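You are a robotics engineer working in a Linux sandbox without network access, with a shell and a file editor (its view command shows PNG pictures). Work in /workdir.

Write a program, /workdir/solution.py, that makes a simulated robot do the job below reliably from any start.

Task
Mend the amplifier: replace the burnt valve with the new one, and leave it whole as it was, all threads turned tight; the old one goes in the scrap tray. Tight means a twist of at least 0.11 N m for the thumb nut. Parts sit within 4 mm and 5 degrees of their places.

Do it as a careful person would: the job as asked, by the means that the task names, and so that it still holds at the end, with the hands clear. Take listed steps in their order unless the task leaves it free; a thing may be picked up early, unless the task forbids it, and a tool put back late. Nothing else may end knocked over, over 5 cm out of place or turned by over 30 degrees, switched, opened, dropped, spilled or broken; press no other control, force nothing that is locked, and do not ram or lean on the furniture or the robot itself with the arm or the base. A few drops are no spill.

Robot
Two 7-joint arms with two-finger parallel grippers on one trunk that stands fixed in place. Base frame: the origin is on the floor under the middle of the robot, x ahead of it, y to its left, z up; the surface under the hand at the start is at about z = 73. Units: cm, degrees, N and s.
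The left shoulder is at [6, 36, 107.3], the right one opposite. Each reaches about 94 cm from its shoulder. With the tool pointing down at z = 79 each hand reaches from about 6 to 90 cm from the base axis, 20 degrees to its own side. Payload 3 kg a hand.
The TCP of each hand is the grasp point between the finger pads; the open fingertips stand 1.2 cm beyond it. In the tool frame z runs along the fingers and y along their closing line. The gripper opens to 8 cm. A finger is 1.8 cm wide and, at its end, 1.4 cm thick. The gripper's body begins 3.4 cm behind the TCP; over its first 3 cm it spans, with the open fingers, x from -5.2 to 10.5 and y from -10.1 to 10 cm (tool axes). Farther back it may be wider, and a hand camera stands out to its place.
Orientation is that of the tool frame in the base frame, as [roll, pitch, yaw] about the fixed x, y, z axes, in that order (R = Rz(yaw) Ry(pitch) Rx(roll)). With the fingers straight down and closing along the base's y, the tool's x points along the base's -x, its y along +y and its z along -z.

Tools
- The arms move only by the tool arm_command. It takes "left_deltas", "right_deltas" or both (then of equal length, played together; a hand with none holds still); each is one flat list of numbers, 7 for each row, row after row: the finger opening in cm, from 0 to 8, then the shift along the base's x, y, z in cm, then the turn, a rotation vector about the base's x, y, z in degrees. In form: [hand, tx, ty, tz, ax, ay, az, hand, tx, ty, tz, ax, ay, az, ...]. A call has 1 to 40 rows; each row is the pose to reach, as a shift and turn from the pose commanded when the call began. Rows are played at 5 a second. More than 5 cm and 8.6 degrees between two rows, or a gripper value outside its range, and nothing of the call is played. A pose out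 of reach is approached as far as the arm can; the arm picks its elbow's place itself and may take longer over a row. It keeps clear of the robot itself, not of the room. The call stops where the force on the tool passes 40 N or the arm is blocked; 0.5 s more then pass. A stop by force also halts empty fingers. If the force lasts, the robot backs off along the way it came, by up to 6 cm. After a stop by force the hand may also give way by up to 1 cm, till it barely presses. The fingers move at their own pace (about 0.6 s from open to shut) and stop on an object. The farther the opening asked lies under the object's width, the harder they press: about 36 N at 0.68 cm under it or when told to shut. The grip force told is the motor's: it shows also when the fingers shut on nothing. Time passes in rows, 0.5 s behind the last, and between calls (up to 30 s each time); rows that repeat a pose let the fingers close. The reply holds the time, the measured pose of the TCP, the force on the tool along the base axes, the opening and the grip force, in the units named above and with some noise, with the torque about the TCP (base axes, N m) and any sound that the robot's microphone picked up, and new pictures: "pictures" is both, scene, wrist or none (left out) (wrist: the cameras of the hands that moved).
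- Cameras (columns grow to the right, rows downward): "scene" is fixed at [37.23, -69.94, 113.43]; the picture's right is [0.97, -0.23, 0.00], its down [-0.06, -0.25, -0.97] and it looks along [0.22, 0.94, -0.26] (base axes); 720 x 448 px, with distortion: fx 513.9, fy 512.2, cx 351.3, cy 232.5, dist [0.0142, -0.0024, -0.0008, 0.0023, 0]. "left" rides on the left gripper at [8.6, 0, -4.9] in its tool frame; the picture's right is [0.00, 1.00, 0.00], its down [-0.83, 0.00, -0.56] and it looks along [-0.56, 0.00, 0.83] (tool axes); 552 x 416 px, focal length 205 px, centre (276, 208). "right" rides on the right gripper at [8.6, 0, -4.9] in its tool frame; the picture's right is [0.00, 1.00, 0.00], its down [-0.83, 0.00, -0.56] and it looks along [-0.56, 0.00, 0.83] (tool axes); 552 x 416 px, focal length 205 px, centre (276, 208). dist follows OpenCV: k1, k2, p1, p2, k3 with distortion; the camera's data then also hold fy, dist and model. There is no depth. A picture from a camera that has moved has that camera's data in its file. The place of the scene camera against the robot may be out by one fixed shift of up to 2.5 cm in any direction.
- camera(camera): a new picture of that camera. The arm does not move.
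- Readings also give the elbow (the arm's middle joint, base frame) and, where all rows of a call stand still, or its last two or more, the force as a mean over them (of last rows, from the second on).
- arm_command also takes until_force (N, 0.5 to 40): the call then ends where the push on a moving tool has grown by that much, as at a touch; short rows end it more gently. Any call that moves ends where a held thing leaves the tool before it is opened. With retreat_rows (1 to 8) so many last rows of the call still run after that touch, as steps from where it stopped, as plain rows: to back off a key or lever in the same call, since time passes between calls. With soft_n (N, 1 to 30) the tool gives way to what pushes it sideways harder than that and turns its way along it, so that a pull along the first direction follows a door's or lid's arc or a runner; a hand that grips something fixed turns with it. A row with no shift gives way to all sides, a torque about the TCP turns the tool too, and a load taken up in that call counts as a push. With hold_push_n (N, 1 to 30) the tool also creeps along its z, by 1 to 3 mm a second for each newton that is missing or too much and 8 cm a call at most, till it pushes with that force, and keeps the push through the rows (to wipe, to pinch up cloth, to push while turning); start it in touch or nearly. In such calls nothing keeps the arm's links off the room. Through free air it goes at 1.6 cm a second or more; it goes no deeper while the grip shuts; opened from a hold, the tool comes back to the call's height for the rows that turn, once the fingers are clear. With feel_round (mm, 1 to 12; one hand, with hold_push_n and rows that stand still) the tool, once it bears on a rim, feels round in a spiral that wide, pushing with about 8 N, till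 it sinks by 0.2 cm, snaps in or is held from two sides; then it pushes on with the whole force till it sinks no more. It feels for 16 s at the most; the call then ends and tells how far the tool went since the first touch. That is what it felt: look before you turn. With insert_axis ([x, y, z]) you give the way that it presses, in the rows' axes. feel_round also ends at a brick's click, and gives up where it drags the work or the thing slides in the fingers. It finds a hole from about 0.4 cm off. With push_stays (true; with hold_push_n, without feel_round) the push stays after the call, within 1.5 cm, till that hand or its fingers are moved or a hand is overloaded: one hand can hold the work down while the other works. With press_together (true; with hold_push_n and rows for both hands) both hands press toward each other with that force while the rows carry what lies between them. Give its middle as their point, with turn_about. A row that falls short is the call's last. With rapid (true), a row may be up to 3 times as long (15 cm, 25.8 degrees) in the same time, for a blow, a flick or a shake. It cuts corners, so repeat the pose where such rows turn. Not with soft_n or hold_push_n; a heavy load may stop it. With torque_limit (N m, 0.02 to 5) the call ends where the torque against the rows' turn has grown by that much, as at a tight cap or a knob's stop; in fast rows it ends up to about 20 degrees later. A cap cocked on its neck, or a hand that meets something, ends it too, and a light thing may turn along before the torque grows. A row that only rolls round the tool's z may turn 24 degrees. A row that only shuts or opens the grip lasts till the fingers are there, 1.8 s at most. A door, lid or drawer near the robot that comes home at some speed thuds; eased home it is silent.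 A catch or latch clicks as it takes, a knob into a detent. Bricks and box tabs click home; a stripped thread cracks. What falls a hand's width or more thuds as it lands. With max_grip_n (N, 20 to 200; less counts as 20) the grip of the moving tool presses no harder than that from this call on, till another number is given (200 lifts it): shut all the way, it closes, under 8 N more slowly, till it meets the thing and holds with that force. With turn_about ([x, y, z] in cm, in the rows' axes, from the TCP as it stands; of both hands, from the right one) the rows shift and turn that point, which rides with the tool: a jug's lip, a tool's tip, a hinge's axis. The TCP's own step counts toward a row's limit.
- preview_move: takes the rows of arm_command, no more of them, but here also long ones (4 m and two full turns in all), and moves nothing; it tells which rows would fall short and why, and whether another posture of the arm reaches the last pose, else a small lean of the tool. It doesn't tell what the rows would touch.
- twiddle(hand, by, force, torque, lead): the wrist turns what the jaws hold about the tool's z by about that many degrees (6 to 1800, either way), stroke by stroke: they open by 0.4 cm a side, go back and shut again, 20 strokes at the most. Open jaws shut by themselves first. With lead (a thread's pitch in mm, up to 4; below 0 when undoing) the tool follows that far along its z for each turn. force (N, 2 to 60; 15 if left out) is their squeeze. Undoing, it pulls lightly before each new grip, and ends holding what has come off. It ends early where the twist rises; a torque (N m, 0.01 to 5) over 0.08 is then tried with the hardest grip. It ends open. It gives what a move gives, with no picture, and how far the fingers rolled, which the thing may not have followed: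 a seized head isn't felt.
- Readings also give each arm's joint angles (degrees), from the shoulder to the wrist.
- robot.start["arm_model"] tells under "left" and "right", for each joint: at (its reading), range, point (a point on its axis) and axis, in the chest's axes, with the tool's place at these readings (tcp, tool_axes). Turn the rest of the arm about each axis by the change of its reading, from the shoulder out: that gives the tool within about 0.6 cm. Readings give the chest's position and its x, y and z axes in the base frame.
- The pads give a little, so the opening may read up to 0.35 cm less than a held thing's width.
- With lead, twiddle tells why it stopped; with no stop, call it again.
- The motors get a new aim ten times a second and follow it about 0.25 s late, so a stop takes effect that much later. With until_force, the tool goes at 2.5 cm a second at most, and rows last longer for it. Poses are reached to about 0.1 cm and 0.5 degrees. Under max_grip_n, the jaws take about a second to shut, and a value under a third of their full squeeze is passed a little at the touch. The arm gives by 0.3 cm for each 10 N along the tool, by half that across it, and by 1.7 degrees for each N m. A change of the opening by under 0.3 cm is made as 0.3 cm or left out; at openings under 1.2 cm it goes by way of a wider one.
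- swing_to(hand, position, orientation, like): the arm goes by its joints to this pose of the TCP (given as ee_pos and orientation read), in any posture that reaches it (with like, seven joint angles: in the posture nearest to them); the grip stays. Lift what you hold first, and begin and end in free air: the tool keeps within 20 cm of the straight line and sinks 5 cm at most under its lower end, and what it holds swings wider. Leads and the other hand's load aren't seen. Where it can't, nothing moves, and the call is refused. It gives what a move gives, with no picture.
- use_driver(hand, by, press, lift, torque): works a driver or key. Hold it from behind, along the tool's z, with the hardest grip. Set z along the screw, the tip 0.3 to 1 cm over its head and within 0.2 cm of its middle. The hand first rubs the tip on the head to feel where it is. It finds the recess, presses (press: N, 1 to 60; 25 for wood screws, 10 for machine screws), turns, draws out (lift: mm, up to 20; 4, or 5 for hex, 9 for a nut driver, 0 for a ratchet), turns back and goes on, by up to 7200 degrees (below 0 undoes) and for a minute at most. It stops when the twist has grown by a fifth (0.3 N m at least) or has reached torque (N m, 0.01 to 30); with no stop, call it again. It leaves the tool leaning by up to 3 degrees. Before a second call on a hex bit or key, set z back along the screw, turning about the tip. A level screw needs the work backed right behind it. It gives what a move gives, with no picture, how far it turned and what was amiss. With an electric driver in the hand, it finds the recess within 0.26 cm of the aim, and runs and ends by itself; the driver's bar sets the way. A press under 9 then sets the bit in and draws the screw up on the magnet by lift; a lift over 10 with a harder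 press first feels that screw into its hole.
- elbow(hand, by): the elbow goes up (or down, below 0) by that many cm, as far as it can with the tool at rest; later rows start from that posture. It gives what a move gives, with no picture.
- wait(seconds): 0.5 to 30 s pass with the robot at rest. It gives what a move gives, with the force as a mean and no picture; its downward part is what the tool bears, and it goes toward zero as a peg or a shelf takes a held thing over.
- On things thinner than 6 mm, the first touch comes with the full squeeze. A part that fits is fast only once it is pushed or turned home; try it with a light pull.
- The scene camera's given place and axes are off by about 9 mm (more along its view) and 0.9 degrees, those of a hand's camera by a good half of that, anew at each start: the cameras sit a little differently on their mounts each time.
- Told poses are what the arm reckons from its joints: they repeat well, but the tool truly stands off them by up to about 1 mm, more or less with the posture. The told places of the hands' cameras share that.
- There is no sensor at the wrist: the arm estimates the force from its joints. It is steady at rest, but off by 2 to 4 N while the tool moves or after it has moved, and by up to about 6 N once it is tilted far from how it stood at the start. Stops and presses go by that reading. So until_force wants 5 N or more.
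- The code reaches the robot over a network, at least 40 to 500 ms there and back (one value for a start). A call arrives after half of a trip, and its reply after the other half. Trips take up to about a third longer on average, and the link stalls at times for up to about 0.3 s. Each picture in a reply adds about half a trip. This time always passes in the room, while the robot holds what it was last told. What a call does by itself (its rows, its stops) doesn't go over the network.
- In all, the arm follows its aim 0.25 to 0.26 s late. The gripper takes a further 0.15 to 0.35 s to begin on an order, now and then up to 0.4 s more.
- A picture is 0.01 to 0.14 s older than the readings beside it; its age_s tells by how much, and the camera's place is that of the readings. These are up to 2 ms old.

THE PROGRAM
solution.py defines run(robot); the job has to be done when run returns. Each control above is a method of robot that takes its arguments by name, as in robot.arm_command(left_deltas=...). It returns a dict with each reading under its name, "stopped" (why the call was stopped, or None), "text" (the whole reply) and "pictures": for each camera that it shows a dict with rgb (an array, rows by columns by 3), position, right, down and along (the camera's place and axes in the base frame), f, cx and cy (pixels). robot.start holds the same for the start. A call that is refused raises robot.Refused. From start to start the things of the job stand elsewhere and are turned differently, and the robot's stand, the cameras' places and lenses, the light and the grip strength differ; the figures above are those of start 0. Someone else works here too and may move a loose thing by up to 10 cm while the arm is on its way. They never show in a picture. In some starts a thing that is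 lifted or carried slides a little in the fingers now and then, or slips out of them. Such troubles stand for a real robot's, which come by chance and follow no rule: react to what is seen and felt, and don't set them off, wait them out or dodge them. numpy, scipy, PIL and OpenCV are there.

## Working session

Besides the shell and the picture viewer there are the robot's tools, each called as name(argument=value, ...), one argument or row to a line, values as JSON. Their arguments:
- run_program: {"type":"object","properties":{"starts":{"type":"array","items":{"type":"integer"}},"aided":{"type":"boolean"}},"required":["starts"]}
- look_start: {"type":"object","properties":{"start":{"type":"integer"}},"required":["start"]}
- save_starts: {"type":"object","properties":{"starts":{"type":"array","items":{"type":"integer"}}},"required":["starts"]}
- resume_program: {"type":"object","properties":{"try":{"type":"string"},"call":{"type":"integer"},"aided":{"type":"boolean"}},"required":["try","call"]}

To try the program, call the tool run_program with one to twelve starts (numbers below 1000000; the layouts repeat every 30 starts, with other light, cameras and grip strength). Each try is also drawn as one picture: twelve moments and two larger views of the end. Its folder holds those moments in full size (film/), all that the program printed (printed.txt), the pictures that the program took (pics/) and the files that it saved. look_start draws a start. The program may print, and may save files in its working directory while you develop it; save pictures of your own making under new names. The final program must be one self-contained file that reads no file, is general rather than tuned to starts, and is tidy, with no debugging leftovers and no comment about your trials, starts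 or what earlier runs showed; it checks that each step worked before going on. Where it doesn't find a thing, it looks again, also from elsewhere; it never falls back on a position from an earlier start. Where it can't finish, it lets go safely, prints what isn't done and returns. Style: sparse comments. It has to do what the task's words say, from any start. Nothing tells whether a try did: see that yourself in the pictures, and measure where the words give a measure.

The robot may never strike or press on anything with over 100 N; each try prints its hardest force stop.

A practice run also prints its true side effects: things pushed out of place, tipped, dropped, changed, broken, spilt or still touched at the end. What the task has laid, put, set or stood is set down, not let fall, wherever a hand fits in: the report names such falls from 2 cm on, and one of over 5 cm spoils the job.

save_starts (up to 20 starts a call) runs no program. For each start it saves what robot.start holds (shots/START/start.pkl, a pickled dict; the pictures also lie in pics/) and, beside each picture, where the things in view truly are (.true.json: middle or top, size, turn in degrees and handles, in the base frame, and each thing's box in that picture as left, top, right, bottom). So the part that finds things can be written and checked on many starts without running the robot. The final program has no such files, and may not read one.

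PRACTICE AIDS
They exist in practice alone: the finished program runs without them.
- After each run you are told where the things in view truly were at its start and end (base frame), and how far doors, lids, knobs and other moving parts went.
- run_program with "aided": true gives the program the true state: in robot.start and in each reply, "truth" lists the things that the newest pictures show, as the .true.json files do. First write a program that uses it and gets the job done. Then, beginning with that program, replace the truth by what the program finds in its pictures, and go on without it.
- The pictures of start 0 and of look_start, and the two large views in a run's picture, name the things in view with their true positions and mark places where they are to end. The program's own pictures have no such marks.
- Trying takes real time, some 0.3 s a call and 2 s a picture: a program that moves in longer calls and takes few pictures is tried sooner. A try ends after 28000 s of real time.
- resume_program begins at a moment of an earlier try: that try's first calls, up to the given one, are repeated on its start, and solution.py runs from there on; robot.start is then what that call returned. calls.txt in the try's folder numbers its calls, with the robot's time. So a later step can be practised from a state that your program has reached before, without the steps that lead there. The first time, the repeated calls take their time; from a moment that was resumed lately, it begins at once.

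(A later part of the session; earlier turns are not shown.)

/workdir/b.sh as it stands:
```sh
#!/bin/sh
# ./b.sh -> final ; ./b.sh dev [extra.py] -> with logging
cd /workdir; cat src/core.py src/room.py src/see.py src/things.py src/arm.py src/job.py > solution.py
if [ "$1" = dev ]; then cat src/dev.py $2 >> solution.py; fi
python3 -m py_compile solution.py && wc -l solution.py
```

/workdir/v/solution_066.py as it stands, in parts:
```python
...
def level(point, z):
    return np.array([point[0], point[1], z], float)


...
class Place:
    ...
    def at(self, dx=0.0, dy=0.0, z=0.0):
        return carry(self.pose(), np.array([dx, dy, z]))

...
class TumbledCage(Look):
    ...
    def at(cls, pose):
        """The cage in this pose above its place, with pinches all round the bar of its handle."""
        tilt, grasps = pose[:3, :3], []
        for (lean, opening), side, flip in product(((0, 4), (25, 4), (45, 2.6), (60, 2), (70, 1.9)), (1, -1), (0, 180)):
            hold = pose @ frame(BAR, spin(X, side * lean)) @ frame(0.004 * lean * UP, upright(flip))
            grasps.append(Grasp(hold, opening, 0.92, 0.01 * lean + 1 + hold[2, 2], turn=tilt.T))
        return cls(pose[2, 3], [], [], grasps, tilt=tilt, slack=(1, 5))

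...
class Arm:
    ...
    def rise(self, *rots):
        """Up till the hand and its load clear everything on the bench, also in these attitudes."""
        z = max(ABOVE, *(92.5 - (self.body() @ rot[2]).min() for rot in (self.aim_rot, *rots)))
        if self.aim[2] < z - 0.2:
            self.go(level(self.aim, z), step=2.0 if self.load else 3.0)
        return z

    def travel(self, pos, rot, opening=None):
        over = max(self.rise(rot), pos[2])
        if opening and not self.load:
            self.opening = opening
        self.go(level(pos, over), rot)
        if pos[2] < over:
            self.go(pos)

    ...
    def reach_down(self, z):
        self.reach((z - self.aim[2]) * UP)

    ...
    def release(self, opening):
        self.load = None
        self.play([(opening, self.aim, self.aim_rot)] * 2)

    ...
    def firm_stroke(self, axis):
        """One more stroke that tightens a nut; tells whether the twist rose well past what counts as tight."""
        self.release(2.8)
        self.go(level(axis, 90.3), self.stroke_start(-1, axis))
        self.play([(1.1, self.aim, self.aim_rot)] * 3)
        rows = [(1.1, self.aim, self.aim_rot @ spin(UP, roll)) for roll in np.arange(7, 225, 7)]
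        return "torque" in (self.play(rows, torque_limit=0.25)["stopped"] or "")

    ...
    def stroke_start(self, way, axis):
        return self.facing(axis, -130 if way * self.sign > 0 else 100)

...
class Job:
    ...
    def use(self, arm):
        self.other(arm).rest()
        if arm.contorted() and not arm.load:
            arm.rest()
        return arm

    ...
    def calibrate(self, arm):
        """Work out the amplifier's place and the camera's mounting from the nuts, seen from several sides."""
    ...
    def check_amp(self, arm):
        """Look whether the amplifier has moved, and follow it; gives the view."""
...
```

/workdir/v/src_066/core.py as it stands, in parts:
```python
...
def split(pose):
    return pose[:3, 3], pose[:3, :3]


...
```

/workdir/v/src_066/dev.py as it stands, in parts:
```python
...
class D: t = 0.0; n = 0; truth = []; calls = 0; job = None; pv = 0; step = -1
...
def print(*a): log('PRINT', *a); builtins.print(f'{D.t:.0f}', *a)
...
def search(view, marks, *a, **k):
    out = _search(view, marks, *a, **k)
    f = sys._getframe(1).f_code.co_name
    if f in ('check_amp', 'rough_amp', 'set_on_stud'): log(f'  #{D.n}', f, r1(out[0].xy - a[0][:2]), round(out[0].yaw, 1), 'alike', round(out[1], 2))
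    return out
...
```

```bash
cd /workdir && cat e14.py; echo ------; cat src/dev.py; echo -----; sed -n 1,161p src/arm.py
```

```text
def experiment(robot):
    job = Job(robot)
    A = job.right
    job.calibrate(A); job.left.amp = A.amp
    axis = A.amp.at(*job.nuts[2].seat[:2])
    def tell(tag, n=3):
        r = robot.arm_command(right_deltas=[A.opening, 0, 0, 0, 0, 0, 0] * 3, pictures='wrist')
        T = [t for t in r['truth'] if t['name'] == 'thumb nut' and apart(t['centre'], axis) < 1]
        w = [robot.wait(seconds=1)['right_ft_torque'][2] for _ in range(n)]
        log(tag, 'hand', round(r['right_orientation'][2], 1), 'nut', [(t['yaw'], t['centre'][2], t['size']) for t in T], 'grip', r['right_gripper_force'], r['right_finger_gap'], 'tz', r['right_ft_torque'][2], w)
    A.travel(level(axis, 92), A.facing(axis, 20), 2.8)
    A.trim(); A.reach_down(90.3)
    tell('open')
    base = A.aim_rot
    A.play([(0.5, A.aim, base)] * 3); tell('shut')
    def to(a): A.play(A.path(A.aim, spin(UP, a) @ base, 1) * 1 + [(A.opening, A.aim, spin(UP, a) @ base)])
    for a in (4, 8, 12, 20, 35, 50, 65, 80, 95, 110, 125, 110, 80, 50, 30, 20, 15, 10, 5, 0, -5, -10, -15, -20, -25, -30, -35, -40, -50, -60, -70, -80):
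        to(a); tell(f'roll {a}')
    A.release(2.8); tell('open')
    A.rise()
------


# ---- development logging ----
import json, time, traceback, builtins, pickle, sys
LOG = open('log.txt', 'w'); META = open('meta.jsonl', 'w')
class D: t = 0.0; n = 0; truth = []; calls = 0; job = None; pv = 0; step = -1
def log(*a): builtins.print(f'{D.t:6.0f} c{D.calls}', *a, file=LOG, flush=True)
def print(*a): log('PRINT', *a); builtins.print(f'{D.t:.0f}', *a)
def r1(x, k=2): return np.round(np.array(x, float), k).tolist()
def tru(name, p):
    name = {'new valve': 'valve'}.get(name, name)
    T = [t for t in D.truth if t['name'] == name and 'centre' in t]
    return min(T, key=lambda t: norm(np.array(t['centre']) - p)) if T else None
class Spy:
    def __init__(s, robot):
        s.r = robot; s.start = dict(robot.start); s.Refused = robot.Refused
        if 'STATES' in globals():
            P = dict(rgb=np.zeros((8, 8, 3), np.uint8), position=np.zeros(3), right=X, down=Y, along=UP); s.start['pictures'] = dict(left=P, right=P)
    def __getattr__(s, name):
        def call(**k):
            D.calls += 1
            try: r = getattr(s.r, name)(**k)
            except s.Refused as e: log('REFUSED', name, str(e)[:200]); raise
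            D.t = r.get('time_s', D.t)
            side = k.get('hand') or ('left' if 'left_deltas' in k else 'right')
            heard = [l for l in r['text'].split('\n') if l.startswith('heard')]
            if heard: log('  ', heard)
            D.grip = r.get(side + '_gripper_force')
            if r.get('stopped'): log('   stop', side, r.get(side + '_ee_pos'), r['stopped'][r['stopped'].find(':') + 2:][:70].replace('the force on the tool changed by as much as was asked; the commanded p', 'touch'))
            if name == 'twiddle': log('   twiddle', r['text'][r['text'].find('fingers rolled'):].replace('\n', '; ')[:150], r[side + '_ee_pos'])
            if name == 'preview_move' and (D.pv < 2 or 'every row' not in r['text']): D.pv += 1; log('   preview', r['text'][:130].replace('\n', '; '), sorted(r) if D.pv == 1 else '')
            if name in ('swing_to',): log('   swing', k['hand'])
            if name == 'camera':
                D.n += 1; D.truth = r.get('truth', [])
                A = getattr(D.job, k['camera'], None)
                if A:
                    f = sys._getframe(1); tag = []
                    while f and len(tag) < 3:
                        if f.f_code.co_name not in ('look', 'w', 'call'): tag.append(f.f_code.co_name)
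                        f = f.f_back
                    builtins.print(json.dumps(dict(n=D.n, call=D.calls, tag='<'.join(tag), side=A.side, pos=A.pos.tolist(), rot=A.rot.tolist(), gap=A.gap, q=A.joints, mount=A.mount.tolist(),
                        amp=A.amp and [*A.amp.xy, A.amp.yaw], load=A.load and A.load.part.name, lpose=A.load and A.load.pose.tolist(), fitted=[p.fitted for p in D.job.nuts + [D.job.cage]], truth=D.truth)), file=META, flush=True)
            return r
        return call
def wrap_fn(cls, name, after=None, before=None):
    old = getattr(cls, name)
    def w(self, *a, **k):
        try: before and before(self, *a, **k)
        except Exception as e: log('LOGBUG', name, repr(e))
        out = old(self, *a, **k)
        try: after and after(self, out, *a, **k)
        except Exception as e: log('LOGBUG', name, repr(e))
        return out
    setattr(cls, name, w)
def lname(look): return next((k for k, v in globals().items() if v is look), '?')
def said(name, seen):
    if not seen: return 'none'
    t = tru(name, seen.pos)
    s = f'{lname(seen.look)} {r1(seen.pos)} yaw {seen.place.yaw:.1f} share {seen.share:.2f}'
    return s + (f" | err {r1(seen.pos[:2] - t['centre'][:2])} z {t['centre'][2]} yaw {t['yaw']} tilt {t['tilt']}" if t else '')
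NAMES = dict(CAGE='valve cage', DAMPER='valve damper', TRAY='scrap tray', VALVE='valve', BURNT='burnt valve')
def parts(j): return j.nuts + [j.cage, j.damper, j.burnt, j.valve, j.tray]
def pl(p): return p and [*map(float, p.xy), p.yaw]
def state(j):
    S = dict(call=D.calls, t=D.t, step=D.step, socket=j.socket, arms=[[A.mount.tolist(), pl(A.amp), A.opening] for A in (j.left, j.right)],
             parts=[[p.fitted, None if p.near is None else list(map(float, p.near)), pl(p.berth), float(p.yaw), p.astray] for p in parts(j)])
    with open('state.jsonl', 'a') as f: f.write(json.dumps(S) + '\n')
def restore(j, S):
    P = lambda x: x and Place(x, x[2])
    j.socket = S['socket']; D.step = S['step'] - 1
    for A, (m, a, o) in zip((j.left, j.right), S['arms']): A.mount, A.amp, A.opening = np.array(m), P(a), o
    for p, (f, n, b, y, *a) in zip(parts(j), S['parts']): p.fitted, p.near, p.berth, p.yaw, p.astray = f, n and np.array(n), P(b), y, a[0] if a else p is j.cage and 'ASTRAY' in globals()
    steps = j.steps()[S['step']:]; j.steps = lambda: steps
def at_step(j, step, *w):
    D.step += 1; log('STEP', D.step, *[getattr(x, 'name', getattr(x, 'side', '')) for x in w]); state(j)
wrap_fn(Job, 'attempt', before=at_step)
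wrap_fn(Job, 'settle', after=lambda j, o: state(j))
wrap_fn(Job, 'calibrate', after=lambda j, o, A: log('  mount', r1(A.mount), 'amp', r1([*A.amp.xy, A.amp.yaw]), (tru('valve cage', 0) or {}).get('centre')))
wrap_fn(Job, 'find', after=lambda j, o, p: log(f'  #{D.n} find', o[0].side, said(p.name, o[2])))
wrap_fn(Job, 'find_fallen', after=lambda j, o, p: log(f'  #{D.n} fallen', o[0].side, said(p.name, o[2]), 'up', r1(o[2].pose[:3, 2]), 'x', r1(o[2].pose[:3, 0])))
wrap_fn(Part, 'spot_anyhow', after=lambda p, o, *a: log(f'  #{D.n} anyhow', r1(o.pos, 1), round(o.share, 2)))
wrap_fn(Job, 'turn_over', after=lambda j, o: log('  turned over', j.right.joints))
wrap_fn(Job, 'drag_clear', after=lambda j, o, p, A, *a: log('  dragged', p.name, r1(A.pos), r1(p.near)))
wrap_fn(Job, 'slide_clear', after=lambda j, o, p, A, *a: log('  slid', p.name, r1(A.pos), r1(A.rot[:, 1]), r1(p.near)))
wrap_fn(Job, 'inspect', after=lambda j, o, *a: log(f'  #{D.n} inspect', [L is o.look for L in RESTING_NUTS].index(True), said('thumb nut', o)))
wrap_fn(Job, 'free_place', after=lambda j, o, A, l, *a: log(f'  #{D.n} berth', r1(o.xy, 1), o.yaw))
wrap_fn(Sighting, 'again', after=lambda s, o, v: log(f'  #{D.n} again', said(NAMES.get(lname(s.look), 'thumb nut'), o)))
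def after_hold(j, o, A, v):
    l = A.load
    if not l or not l.look.slack: return
    t = tru(l.part.name, A.pos)
    ang = lambda P: round(float(np.degrees(np.arctan2(P[0, 2], -P[2, 2]))), 1)
    log(f'  #{D.n} hold', 'SLID' if o else '', 'pose', r1(l.pose[:3, 3]), ang(l.pose), 'now', D.held is not None and (r1((inv(A.pose) @ D.held)[:3, 3]), ang(inv(A.pose) @ D.held)),
        *(['| true', r1(A.rot.T @ (t['centre'] - A.pos)), 'tilt', t['tilt']] if t else []))
wrap_fn(TumbledCage, 'held', after=lambda s, o, v, p: (setattr(D, 'held', o), log('  swing', r1(Rotation.from_matrix((inv(p) @ o)[:3, :3]).as_rotvec(degrees=True)), 'up', r1(o[:3, 2]), r1(s.BOX.likeness(v, o[None, :3, 3], o[None, :3, :3])))))
wrap_fn(CageLook, 'held', after=lambda s, o, v, p: setattr(D, 'held', o))
wrap_fn(Look, 'held', after=lambda s, o, v, p: setattr(D, 'held', o))
wrap_fn(Job, 'check_hold', after=after_hold)
def after_move(A, o, *a, **k):
    if not o and differ(A.pose, frame(A.aim, A.aim_rot), 0.3, 1.2): log('   resid', A.side, r1(A.pos - A.aim), r1(Rotation.from_matrix(A.rot @ A.aim_rot.T).as_rotvec(degrees=True), 1), r1(A.aim, 0), 'q', A.joints)
wrap_fn(Arm, 'move', after=after_move)
def after_go(A, o, *a, **k):
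    c = A.contorted()
    if c != getattr(A, 'was', False) and c: log('   POSTURE', A.side, c, r1(A.pos, 0), A.joints)
    A.was = c
wrap_fn(Arm, 'play', after=after_go)
wrap_fn(Arm, 'firm_stroke', after=lambda A, o, ax: log('  firm', o, 'after', round(wrap(heading(A.stroke_start(-1, ax)[:, 1]) - heading(A.rot[:, 1]) - 150) + 150), 'gap', A.gap, 'grip', D.grip))
wrap_fn(Arm, 'touch', after=lambda A, o, *a, **k: o is None and sys._getframe(2).f_code.co_name not in ('unscrew',) and log('   no touch', r1(A.pos)))
wrap_fn(Arm, 'release', before=lambda A, o: sys._getframe(2).f_code.co_name == 'grip' and log('  bad grip', A.gap))
wrap_fn(Arm, 'grip', after=lambda A, o, l: log('  grip', A.side, l.part.name, A.gap, D.grip, r1(A.pos), 'handy' if l.grasp.handy else (r1(l.grasp.pose[:3, 3], 1), 'z', r1(A.rot[:, 2]), 'turn', round(np.degrees(Rotation.from_matrix(l.grasp.turn).magnitude())))))
_search = search
def search(view, marks, *a, **k):
    out = _search(view, marks, *a, **k)
    f = sys._getframe(1).f_code.co_name
    if f in ('check_amp', 'rough_amp', 'set_on_stud'): log(f'  #{D.n}', f, r1(out[0].xy - a[0][:2]), round(out[0].yaw, 1), 'alike', round(out[1], 2))
    return out
_fit = fit
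def fit(*a, **k):
    out = _fit(*a, **k); f = sys._getframe(1)
    if f.f_code.co_name == 'set_on_stud': log('   stud fit', r1(out[0] - f.f_locals['axis'][:2]), round(out[1], 2))
    return out
_run = run
def run(robot):
    init = Job.__init__
    def new(self, r):
        D.job = self; init(self, r)
        if 'STATES' in globals():
            S = STATES[min(STATES, key=lambda t: abs(t - r.start['time_s']))]; D.calls = S['call']; D.t = r.start['time_s']; restore(self, S)
    Job.__init__ = new
    try: (globals().get('experiment') or _run)(Spy(robot))
    except Exception: log(traceback.format_exc()); builtins.print(traceback.format_exc()[-150:])
    log('END', 'cpu', round(time.process_time()))
_finish = Job.finish
def finish(self):
    if self.right.amp and D.truth: self.check_amp(self.right); log('  NUTS', [(t['yaw'], t['centre'][2]) for t in D.truth if t['name'] == 'thumb nut'])
    _finish(self)
Job.finish = finish
wrap_fn(Job, 'shove', after=lambda j, o, p, A, *a: log('  shoved', r1(A.pos), r1(A.rot[:, 1]), r1(p.near)))
-----


# The arms

def way_out(rot):
    return UP if rot[2, 2] < -0.96 else -rot[:, 2]


class Arm:
    def __init__(self, robot, side):
        self.robot, self.side = robot, side
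        self.sign = 1 if side == "left" else -1
        self.shoulder = np.array([6, 36 * self.sign])
        self.amp, self.load, self.sounds = None, None, ""
        picture = self.read(robot.start, anew=True)["pictures"][side]
        self.opening = min(self.gap, 8.0)
        self.mount = np.concatenate([camera_axes(picture) @ (picture["position"] - self.pos), np.zeros(3)])

    def read(self, reply, anew=False):
        self.pos = np.array(reply[self.side + "_ee_pos"], float)
        self.rot = Rotation.from_euler("xyz", reply[self.side + "_orientation"], degrees=True).as_matrix()
        self.gap, self.joints = reply[self.side + "_finger_gap"], reply[self.side + "_joint angles"]
        self.sounds += "".join(line for line in reply["text"].splitlines() if line.startswith("heard"))
        if anew:
            self.aim, self.aim_rot = self.pos, self.rot
        return reply

    @property
    def pose(self):
        return frame(self.pos, self.rot)

    def bearing(self, pos):
        return heading(pos[:2] - self.shoulder)

    def facing(self, pos, roll):
        """The upright hand whose last joint stands at about this angle."""
        return upright(self.bearing(pos) + self.sign * roll)

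    def strain(self, pos, rot):
        """How awkward a pose is: about 1 where the arm no longer reaches it."""
        wrist = pos - 20 * rot[:, 2] - level(self.shoulder, 107.3)
        forearm = wrist / norm(wrist) - np.sqrt(max(0, 1 - wrist @ wrist / 82 ** 2)) * UP
        reach, spare = norm(wrist[:2]), 35 * norm(rot[:2, 2])
        roll, plane = wrap(self.sign * heading(-forearm @ rot) + 45) - 45, np.array([level(wrist, 0) / reach, UP])
        bend = heading(plane @ forearm) - heading(plane @ rot[:, 2])
        return (0.1 * max(0, roll - 100 + spare, -170 + spare - roll) + 0.001 * abs(roll + 30)
                + 0.05 * max(0, 32 - bend) + 0.2 * max(0, reach - 76) + 0.02 * max(0, 42 - reach)
                + 0.06 * max(0, 33 - reach) + 0.1 * max(0, -self.sign * self.bearing(pos) - 56))

    def effort(self, grasp, pose, obstacles):
        room = clearance(obstacles, carry(pose, hand(grasp.opening)))
        return grasp.cost + self.strain(*split(pose)) + 1.5 * (room < 0.1) - min(room, 0.7)

    def ranked(self, grasps, pose_of, obstacles, tried=()):
        """The grasps in order of their ease and of the room they leave; those tried in vain come later."""
        def cost(grasp):
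            pose = pose_of(grasp)
            return self.effort(grasp, pose, obstacles) + 0.6 * sum(not differ(pose, other, 0.9, 15) for other in tried)

        return sorted(grasps, key=cost)

    def deltas(self, poses):
        rows = []
        for opening, pos, rot in poses:
            turn = Rotation.from_matrix(rot @ self.aim_rot.T).as_rotvec(degrees=True)
            rows += [float(x) for x in (opening, *(pos - self.aim), *turn)]
        return {self.side + "_deltas": rows}

    def reaches(self, pos, rot):
        rows = self.path(level(pos, ABOVE), rot, 4.0)[::-2][::-1] + [(self.opening, pos, rot)]
        return "every row is in reach" in self.robot.preview_move(**self.deltas(rows))["text"]

    def play(self, poses, **options):
        reply = self.robot.arm_command(**self.deltas(poses), pictures="none", **options)
        self.opening, self.aim, self.aim_rot = poses[-1]
        self.read(reply, anew=bool(reply["stopped"]) or "hold_push_n" in options)
        if self.load and (self.gap < self.load.grasp.width - 0.6 or "left the" in (reply["stopped"] or "")):
            part, self.load = self.load.part, None
            part.near, part.astray = self.pos, True
            raise Setback(f"the {part.name} slipped out of the fingers")
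        return reply

    def path(self, pos, rot, step):
        """Rows to a pose, rolling the way that keeps the wrist within its range."""
        rel = self.aim_rot.T @ rot
        quat = Rotation.from_matrix(rel).as_quat()
        roll = np.degrees(2 * np.arctan2(quat[2], quat[3]))
        wrist = self.joints[6] - self.sign * (self.bearing(pos) - self.bearing(self.pos))
        roll = min(roll + 360.0 * np.arange(-2, 3), key=lambda r: abs(wrist - self.sign * r + 45) + 0.1 * abs(r))
        swing = Rotation.from_matrix(rel @ spin(UP, -roll)).as_rotvec()
        shift, tilt = pos - self.aim, np.degrees(norm(swing))
        per_row = 20 if tilt < 0.01 and norm(shift) < 0.001 else 8
        n = max(1, int(np.ceil(max(norm(shift) / step, np.hypot(tilt, roll) / per_row))))
        return [(self.opening, self.aim + shift * t,
                 self.aim_rot @ Rotation.from_rotvec(swing * t).as_matrix() @ spin(UP, roll * t))
                for t in np.arange(1, n + 1) / n]

    def move(self, pos, rot=None, step=None, **options):
        """Go straight to a pose; tells whether something stopped it."""
        step = step or (2.5 if self.load else 4.0)
        rows = self.path(np.array(pos, float), self.aim_rot if rot is None else rot, step)
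        rows.append(rows[-1])
        return any(self.play(rows[k:k + 40], **options)["stopped"] for k in range(0, len(rows), 40))

    def go(self, pos, rot=None, step=None):
        """A move through free air, which has to arrive."""
        rot = self.aim_rot if rot is None else rot
        for slack in ((0.4, 1.6), (0.8, 4)):
            if self.move(pos, rot, step):
                break
            if not differ(self.pose, frame(pos, rot), *slack):
                return
            self.aim, self.aim_rot = self.pos, self.rot
        raise Setback(f"the {self.side} hand did not get where it was sent")

    def body(self):
        """Points on the hand and its load, in the tool's frame."""
        return np.vstack([hand(self.gap)] + ([carry(self.load.pose, self.load.part.body)] if self.load else []))

    def rise(self, *rots):
        """Up till the hand and its load clear everything on the bench, also in these attitudes."""
        z = max(ABOVE, *(92.5 - (self.body() @ rot[2]).min() for rot in (self.aim_rot, *rots)))
        if self.aim[2] < z - 0.2:
            self.go(level(self.aim, z), step=2.0 if self.load else 3.0)
        return z

    def travel(self, pos, rot, opening=None):
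        over = max(self.rise(rot), pos[2])
        if opening and not self.load:
            self.opening = opening
        self.go(level(pos, over), rot)
        if pos[2] < over:
            self.go(pos)

    def hover(self, place, z, rot=None):
        """Bring the camera over a place, or beside it if the hand is turned, as far as the arm reaches."""
        out = level(place + (5 * X if rot is None else 3 * rot[:, 0]), 0) - level(self.shoulder, 0)
        out *= np.clip(norm(out), 40, 75) / norm(out)
        self.travel(level(self.shoulder, z) + out, upright(0) if rot is None else rot, 8.0)

    def trim(self):
        """Take out the sideways error that a move has left."""
        error = level(self.aim - self.pos, 0)
        if norm(error) > 0.05:
            self.go(self.aim + error)

    def touch(self, z, force=7.0, step=0.25):
        """Sink to z or to the first touch; gives the height of the touch, or None."""
        stopped = self.move(level(self.aim, z), step=step, until_force=force)
        return self.pos[2] if stopped or self.pos[2] > z + 0.25 else None

    def reach(self, shift):
        goal = self.aim + shift
        if self.move(goal, step=0.45, until_force=7) and (goal - self.pos) @ shift > 0.25 * norm(shift):
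            raise Setback("the fingers met something on their way in")

    def reach_down(self, z):
        self.reach((z - self.aim[2]) * UP)

    def grip(self, load):
        self.play([(max(0.0, load.grasp.width - 1.3), self.aim, self.aim_rot)] * 3)
```

```bash
cd /workdir && grep -h "turned" runs/04[12]_*/printed.txt | head -20; ls runs | tail -60 | tr '\n' ' '
```

```text
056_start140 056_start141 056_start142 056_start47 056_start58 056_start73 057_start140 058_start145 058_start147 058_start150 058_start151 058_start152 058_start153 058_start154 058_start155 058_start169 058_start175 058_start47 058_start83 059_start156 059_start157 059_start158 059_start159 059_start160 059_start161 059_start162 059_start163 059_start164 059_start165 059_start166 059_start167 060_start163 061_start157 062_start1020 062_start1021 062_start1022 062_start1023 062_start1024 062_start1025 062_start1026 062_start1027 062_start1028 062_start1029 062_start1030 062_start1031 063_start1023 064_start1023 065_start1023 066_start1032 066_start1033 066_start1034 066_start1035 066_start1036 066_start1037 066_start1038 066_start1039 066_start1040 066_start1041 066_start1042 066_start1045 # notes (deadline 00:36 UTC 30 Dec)
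```

```bash
cd /workdir && cat > e25.py <<'EOF'

def experiment(robot):
    first = {side: robot.r.camera(camera=side) for side in ("left", "right")}
    robot.start = dict(first["right"], pictures={side: first[side]["pictures"][side] for side in first})
    job = Job(robot)
    job.calibrate(job.left); job.calibrate(job.right)
    def tell(tag):
        job.check_amp(job.right)
        T = [t for t in D.truth if t['name'] == 'thumb nut']
        T.sort(key=lambda t: (round(t['centre'][1] / 5), t['centre'][0]))
        print(tag, [(t['centre'], t['yaw'], t['tilt']) for t in T])
        if tag == 'before':
            print([(t['name'], t['centre'], t['yaw'], t['tilt']) for t in D.truth if 'valve' in t['name'] and 'centre' in t])
    tell('before')
    for nut in job.nuts:
        arm = job.use(nut.arm)
        axis = arm.amp.at(*nut.seat[:2])
        arm.travel(level(axis, 92), arm.stroke_start(-1, axis), 2.8)
        arm.reach_down(90.72)
        print('stop', arm.firm_stroke(axis))
        arm.release(2.8); arm.rise()
    tell('after')
EOF
./b.sh dev e25.py; for s in 1035 1039 1040 1041 1042 1045; do tail -1 runs/066_start$s/calls.txt; done
```

```text
2052 solution.py
579 1345.6 s arm_command
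693 1544.3 s arm_command
620 1588.8 s arm_command
756 1789.5 s arm_command
553 1364.8 s arm_command
630 1462.4 s arm_command
```

resume_program(
  try="066_start1035",
  call=579,
  aided=true,
)

```text
start 1035: the program ran to its end; ended at 1346 s after 2 calls; force stops 0; side effects: none; picture: runs/067_start1035/film.png
truly, at the start (base frame, cm): valve cage middle [58.6, 9.0, 85.5], turned -90.0 degrees; valve middle [58.6, 10.2, 83.3], turned -90.0 degrees; valve middle [45.5, -0.7, 74.6], turned 11.0 degrees; thumb nut middle [55.8, 17.8, 89.5], turned -90.0 degrees; thumb nut middle [61.4, 17.8, 89.5], turned -90.0 degrees; thumb nut middle [55.8, 0.2, 89.5], turned -90.0 degrees; thumb nut middle [61.4, 0.2, 89.5], turned -90.0 degrees; burnt valve middle [58.6, 4.4, 83.3], turned -90.0 degrees; scrap top [68.3, -14.0, 73.4], turned -90.0 degrees; covered pickup middle [56.8, -27.3, 74.2], turned -94.0 degrees; open-coil pickup middle [56.8, -34.5, 74.2], turned -87.0 degrees; tailpiece middle [71.3, -28.0, 73.7], turned -93.0 degrees; guitar bridge middle [70.8, -34.5, 73.6], turned -86.0 degrees; scrap tray middle [68.3, -14.0, 74.6], turned -90.0 degrees; valve holder middle [55.3, -12.5, 73.9], turned -90.0 degrees
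truly, at the end (base frame, cm): valve cage middle [58.6, 8.9, 85.5], turned -90.0 degrees; valve middle [58.6, 10.2, 83.3], turned -90.0 degrees; valve middle [58.6, 4.4, 83.3], turned 179.0 degrees; thumb nut middle [55.8, 17.8, 89.5], turned -108.0 degrees; thumb nut middle [61.4, 17.8, 89.5], turned -105.0 degrees; thumb nut middle [55.8, 0.2, 89.5], turned -114.0 degrees; thumb nut middle [61.4, 0.2, 89.6], turned -52.0 degrees; burnt valve middle [68.7, -13.8, 74.9], turned 0.0 degrees; scrap top [68.4, -14.0, 73.4], turned -90.0 degrees; saddle box middle [52.1, 55.0, 73.8], turned -94.0 degrees; open-coil pickup middle [56.8, -34.5, 74.2], turned -87.0 degrees; jack box middle [59.7, 54.8, 73.9], turned -87.0 degrees; pick tin middle [52.3, 64.5, 73.8], turned -85.0 degrees; covered pickup middle [56.8, -27.3, 74.2], turned -94.0 degrees; guitar body middle [65.7, -63.0, 77.0], turned -90.0 degrees; pin box middle [59.9, 64.2, 73.8], turned -96.0 degrees
truly, parts that move: brown parts box right side turns from 90 (shut) to 0 (open) degrees: 0 at the start, 0 to 0 on the way, 0 at the end; brown parts box right back ear turns from 90 (shut) to 0 (open) degrees: 0 at the start, 0 to 0 on the way, 0 at the end; brown parts box right front ear turns from 90 (shut) to 0 (open) degrees: -0 at the start, -0 to -0 on the way, -0 at the end
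58, in read
    self.pos = np.array(reply[self.side + "_ee_pos"], float)
                        ~~~~~^^^^^^^^^^^^^^^^^^^^^^^
KeyError: 'left_ee_pos'
```

```bash
cd /workdir && sed -i 's/robot.start = dict(first\["right"\], pictures=/robot.start = dict(robot.r.wait(seconds=0.5), pictures=/' e25.py && grep -n "robot.start" e25.py && ./b.sh dev e25.py
```

```text
4:    robot.start = dict(robot.r.wait(seconds=0.5), pictures={side: first[side]["pictures"][side] for side in first})
2052 solution.py
```

resume_program(
  try="066_start1035",
  call=579,
  aided=true,
)

```text
start 1035: the program ran to its end; ended at 1477 s after 76 calls; force stops 0; side effects: none; picture: runs/068_start1035/film.png
truly, at the start (base frame, cm): valve cage middle [58.6, 9.0, 85.5], turned -90.0 degrees; valve middle [58.6, 10.2, 83.3], turned -90.0 degrees; valve middle [45.5, -0.7, 74.6], turned 11.0 degrees; thumb nut middle [55.8, 17.8, 89.5], turned -90.0 degrees; thumb nut middle [61.4, 17.8, 89.5], turned -90.0 degrees; thumb nut middle [55.8, 0.2, 89.5], turned -90.0 degrees; thumb nut middle [61.4, 0.2, 89.5], turned -90.0 degrees; burnt valve middle [58.6, 4.4, 83.3], turned -90.0 degrees; scrap top [68.3, -14.0, 73.4], turned -90.0 degrees; covered pickup middle [56.8, -27.3, 74.2], turned -94.0 degrees; open-coil pickup middle [56.8, -34.5, 74.2], turned -87.0 degrees; tailpiece middle [71.3, -28.0, 73.7], turned -93.0 degrees; guitar bridge middle [70.8, -34.5, 73.6], turned -86.0 degrees; scrap tray middle [68.3, -14.0, 74.6], turned -90.0 degrees; valve holder middle [55.3, -12.5, 73.9], turned -90.0 degrees
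truly, at the end (base frame, cm): valve cage middle [58.6, 8.9, 85.5], turned -90.0 degrees; valve middle [58.6, 10.2, 83.3], turned -90.0 degrees; valve middle [58.6, 4.4, 83.3], turned 179.0 degrees; thumb nut middle [55.8, 17.8, 89.5], turned -108.0 degrees; thumb nut middle [61.4, 17.8, 89.5], turned -106.0 degrees; thumb nut middle [55.8, 0.2, 89.5], turned -116.0 degrees; thumb nut middle [61.4, 0.2, 89.5], turned -85.0 degrees; burnt valve middle [68.7, -13.8, 74.9], turned 0.0 degrees; scrap top [68.4, -14.0, 73.4], turned -90.0 degrees; valve amp middle [61.1, 9.0, 81.4], turned -90.0 degrees; valve holder middle [55.3, -12.5, 73.9], turned -90.0 degrees; scrap tray middle [68.4, -14.0, 74.6], turned -90.0 degrees; leaflet middle [89.3, -0.3, 86.3], turned -90.0 degrees; saddle box middle [52.1, 55.0, 73.8], turned -94.0 degrees; jack box middle [59.7, 54.8, 73.9], turned -87.0 degrees; pick tin middle [52.3, 64.5, 73.8], turned -85.0 degrees
truly, parts that move: brown parts box right side turns from 90 (shut) to 0 (open) degrees: 0 at the start, 0 to 0 on the way, 0 at the end
1401 before [([55.8, 0.2, 89.5], -114.0, 0), ([61.4, 0.2, 89.6], -52.0, 0), ([55.8, 17.8, 89.5], -108.0, 0), ([61.4, 17.8, 89.5], -105.0, 0)]
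1401 [('valve cage', [58.6, 8.9, 85.5], -90.0, 0), ('valve', [58.6, 10.2, 83.3], -90.0, 0), ('valve', [58.6, 4.4, 83.3], 179.0, 0), ('burnt valve', [68.7, -13.8, 74.9], 0.0, 92), ('valve amp', [61.1, 9.0, 81.4], -90.0, 0), ('valve holder', [55.3, -12.5, 73.9], -90.0, 0)]
1415 stop True
1427 stop True
1452 stop False
1470 stop True
1477 after [([55.8, 0.2, 89.5], -116.0, 0), ([61.4, 0.2, 89.5], -85.0, 0), ([55.8, 17.8, 89.5], -108.0, 0), ([61.4, 17.8, 89.5], -106.0, 0)]
```

```bash
cd /workdir; python3 - <<'EOF'
import glob,re
for f in sorted(glob.glob('runs/05[89]_*/log.txt')+glob.glob('runs/045_*/log.txt')):
    seqs=[];cur=[]
    for l in open(f):
        m=re.search(r'firm (True|False) after (-?\d+) gap ([\d.]+) grip ([\d.]+)',l)
        if m: cur.append(('' if m[1]=='True' else 'x')+m[2]); g=m[4]
        elif cur and ('STEP' in l or 'NUTS' in l or 'PRINT' in l): seqs.append(' '.join(cur)); cur=[]
        if 'NUTS' in l: nuts=l.split('NUTS')[1].strip()
    if seqs: print(f[5:-8], g, ' | '.join(seqs), nuts)
EOF
```

```text
045_start43 28.4 9 | 19 | x224 x224 x224 | 15 | 33 [(-106.0, 89.5), (-113.0, 89.5), (-173.0, 89.5), (-121.0, 89.5)]
045_start44 25.8 12 | 26 | 10 | 5 [(-111.0, 89.5), (-50.0, 89.5), (-113.0, 89.5), (-128.0, 89.5)]
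045_start45 27.0 11 | 10 | x224 25 | 73 [(-106.0, 89.5), (-107.0, 89.5), (-110.0, 89.5), (-120.0, 89.5)]
045_start46 30.0 14 | 7 | 17 | x224 27 [(-109.0, 89.5), (-98.0, 89.5), (-98.0, 89.5), (-109.0, 89.5)]
045_start48 23.5 52 | 10 | 98 | 24 [(-106.0, 89.5), (-103.0, 89.5), (-106.0, 89.5), (-109.0, 89.5)]
045_start49 34.0 3 | 3 | 5 | 7 [(-111.0, 89.5), (-110.0, 89.5), (-99.0, 89.5), (-103.0, 89.5)]
045_start50 25.2 6 | 128 | 224 | 125 [(-105.0, 89.5), (-112.0, 89.5), (-115.0, 89.5), (-102.0, 89.5)]
045_start51 30.2 24 | 5 | 41 | 30 [(-120.0, 89.5), (-116.0, 89.5), (-119.0, 89.5), (-119.0, 89.5)]
045_start52 28.9 15 | 17 | 17 | 25 [(-104.0, 89.5), (-105.0, 89.5), (-95.0, 89.5), (-102.0, 89.5)]
045_start53 27.7 36 | 33 | 11 | 3 [(-106.0, 89.5), (11.0, 89.5), (-108.0, 89.5), (152.0, 89.5)]
045_start54 32.5 13 | 9 | 17 | 12 [(-117.0, 89.5), (-110.0, 89.5), (-105.0, 89.5), (79.0, 89.5)]
058_start145 23.6 x224 6 5 | 117 20 | 141 x224 16 16 | 98 31 [(-107.0, 89.5), (-118.0, 89.5), (-105.0, 89.5), (-88.0, 89.5)]
058_start147 25.7 105 33 | 118 14 | 187 6 | 125 10 [(-103.0, 89.5), (-119.0, 89.5), (-101.0, 89.5), (-106.0, 89.5)]
058_start150 39.1 114 46 | 105 6 | 139 28 | 123 17 [(-106.0, 89.5), (-103.0, 89.5), (-111.0, 89.5), (-106.0, 89.5)]
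058_start151 24.1 100 26 | x224 64 4 | 135 50 | 94 x224 31 36 [(-113.0, 89.5), (-114.0, 89.5), (-95.0, 89.5), (-115.0, 89.5)]
058_start152 40.8 99 7 | 122 12 | 124 35 | 128 19 [(-104.0, 89.5), (-110.0, 89.5), (-119.0, 89.5), (-108.0, 89.5)]
058_start153 44.3 105 6 | 109 36 | 116 6 | 164 16 [(-55.0, 89.5), (48.0, 89.5), (-92.0, 89.5), (-106.0, 89.5)]
058_start154 32.7 111 36 | 112 x224 158 13 | 110 22 | 137 222 [(-98.0, 89.5), (-110.0, 89.5), (-107.0, 89.5), (-126.0, 89.5)]
058_start155 41.3 110 10 | 136 1 | 182 36 | 169 38 [(-109.0, 89.5), (-90.0, 89.5), (-118.0, 89.5), (-123.0, 89.5)]
058_start169 25.6 140 146 | 118 21 | 114 9 | 105 48 [(-107.0, 89.5), (-124.0, 89.5), (-98.0, 89.5), (-103.0, 89.5)]
058_start175 29.3 136 6 | 112 7 | 113 21 | 58 46 [(-107.0, 89.5), (-110.0, 89.5), (141.0, 89.5), (-95.0, 89.5)]
058_start47 30.1 106 8 | 24 83 | 114 11 | 21 91 [(-101.0, 89.5), (-102.0, 89.5), (-95.0, 89.5), (-105.0, 89.5)]
058_start83 21.8 111 35 | 135 30 | 205 39 | 32 109 [(-105.0, 89.5), (-99.0, 89.5), (-98.0, 89.5), (-100.0, 89.5)]
059_start156 42.5 98 15 | 100 8 | 111 3 | 119 11 [(-104.0, 89.5), (-96.0, 89.5), (16.0, 89.5), (-82.0, 89.5)]
059_start158 29.6 137 33 | 218 4 | 158 14 | 148 2 [(-102.0, 89.5), (-104.0, 89.5), (-103.0, 89.5), (93.0, 89.5)]
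059_start159 25.6 48 99 | 27 19 | x224 74 2 | 141 2 [(-59.0, 89.5), (-179.0, 89.6), (130.0, 89.5), (-94.0, 89.5)]
059_start160 37.7 122 6 | 178 10 | x224 16 14 | 136 0 [(103.0, 89.5), (25.0, 89.5), (-112.0, 89.5), (-95.0, 89.5)]
059_start161 39.0 106 x224 13 14 | 8 86 | 100 26 | 102 22 [(-113.0, 89.5), (-82.0, 89.5), (-108.0, 89.5), (-106.0, 89.5)]
059_start162 40.6 135 2 | 121 11 | 111 28 | 119 19 [(-164.0, 89.5), (-110.0, 89.5), (-111.0, 89.5), (-107.0, 89.5)]
059_start163 25.8 143 x224 14 13 | 107 7 [(-110.0, 89.5), (-104.0, 89.5), (-93.0, 75.4), (-92.0, 73.6)]
059_start164 25.8 137 4 | 140 x224 110 1 | 79 x224 17 18 | x224 14 17 [(160.0, 89.5), (85.0, 89.5), (-65.0, 89.5), (41.0, 89.5)]
059_start165 39.6 107 10 | 97 5 | x224 28 29 | 134 27 [(-110.0, 89.5), (-70.0, 89.5), (-115.0, 89.5), (-116.0, 89.5)]
059_start166 36.3 113 5 | 184 9 | x224 9 1 | 116 13 [(-99.0, 89.5), (-59.0, 89.5), (-116.0, 89.5), (-98.0, 89.5)]
```

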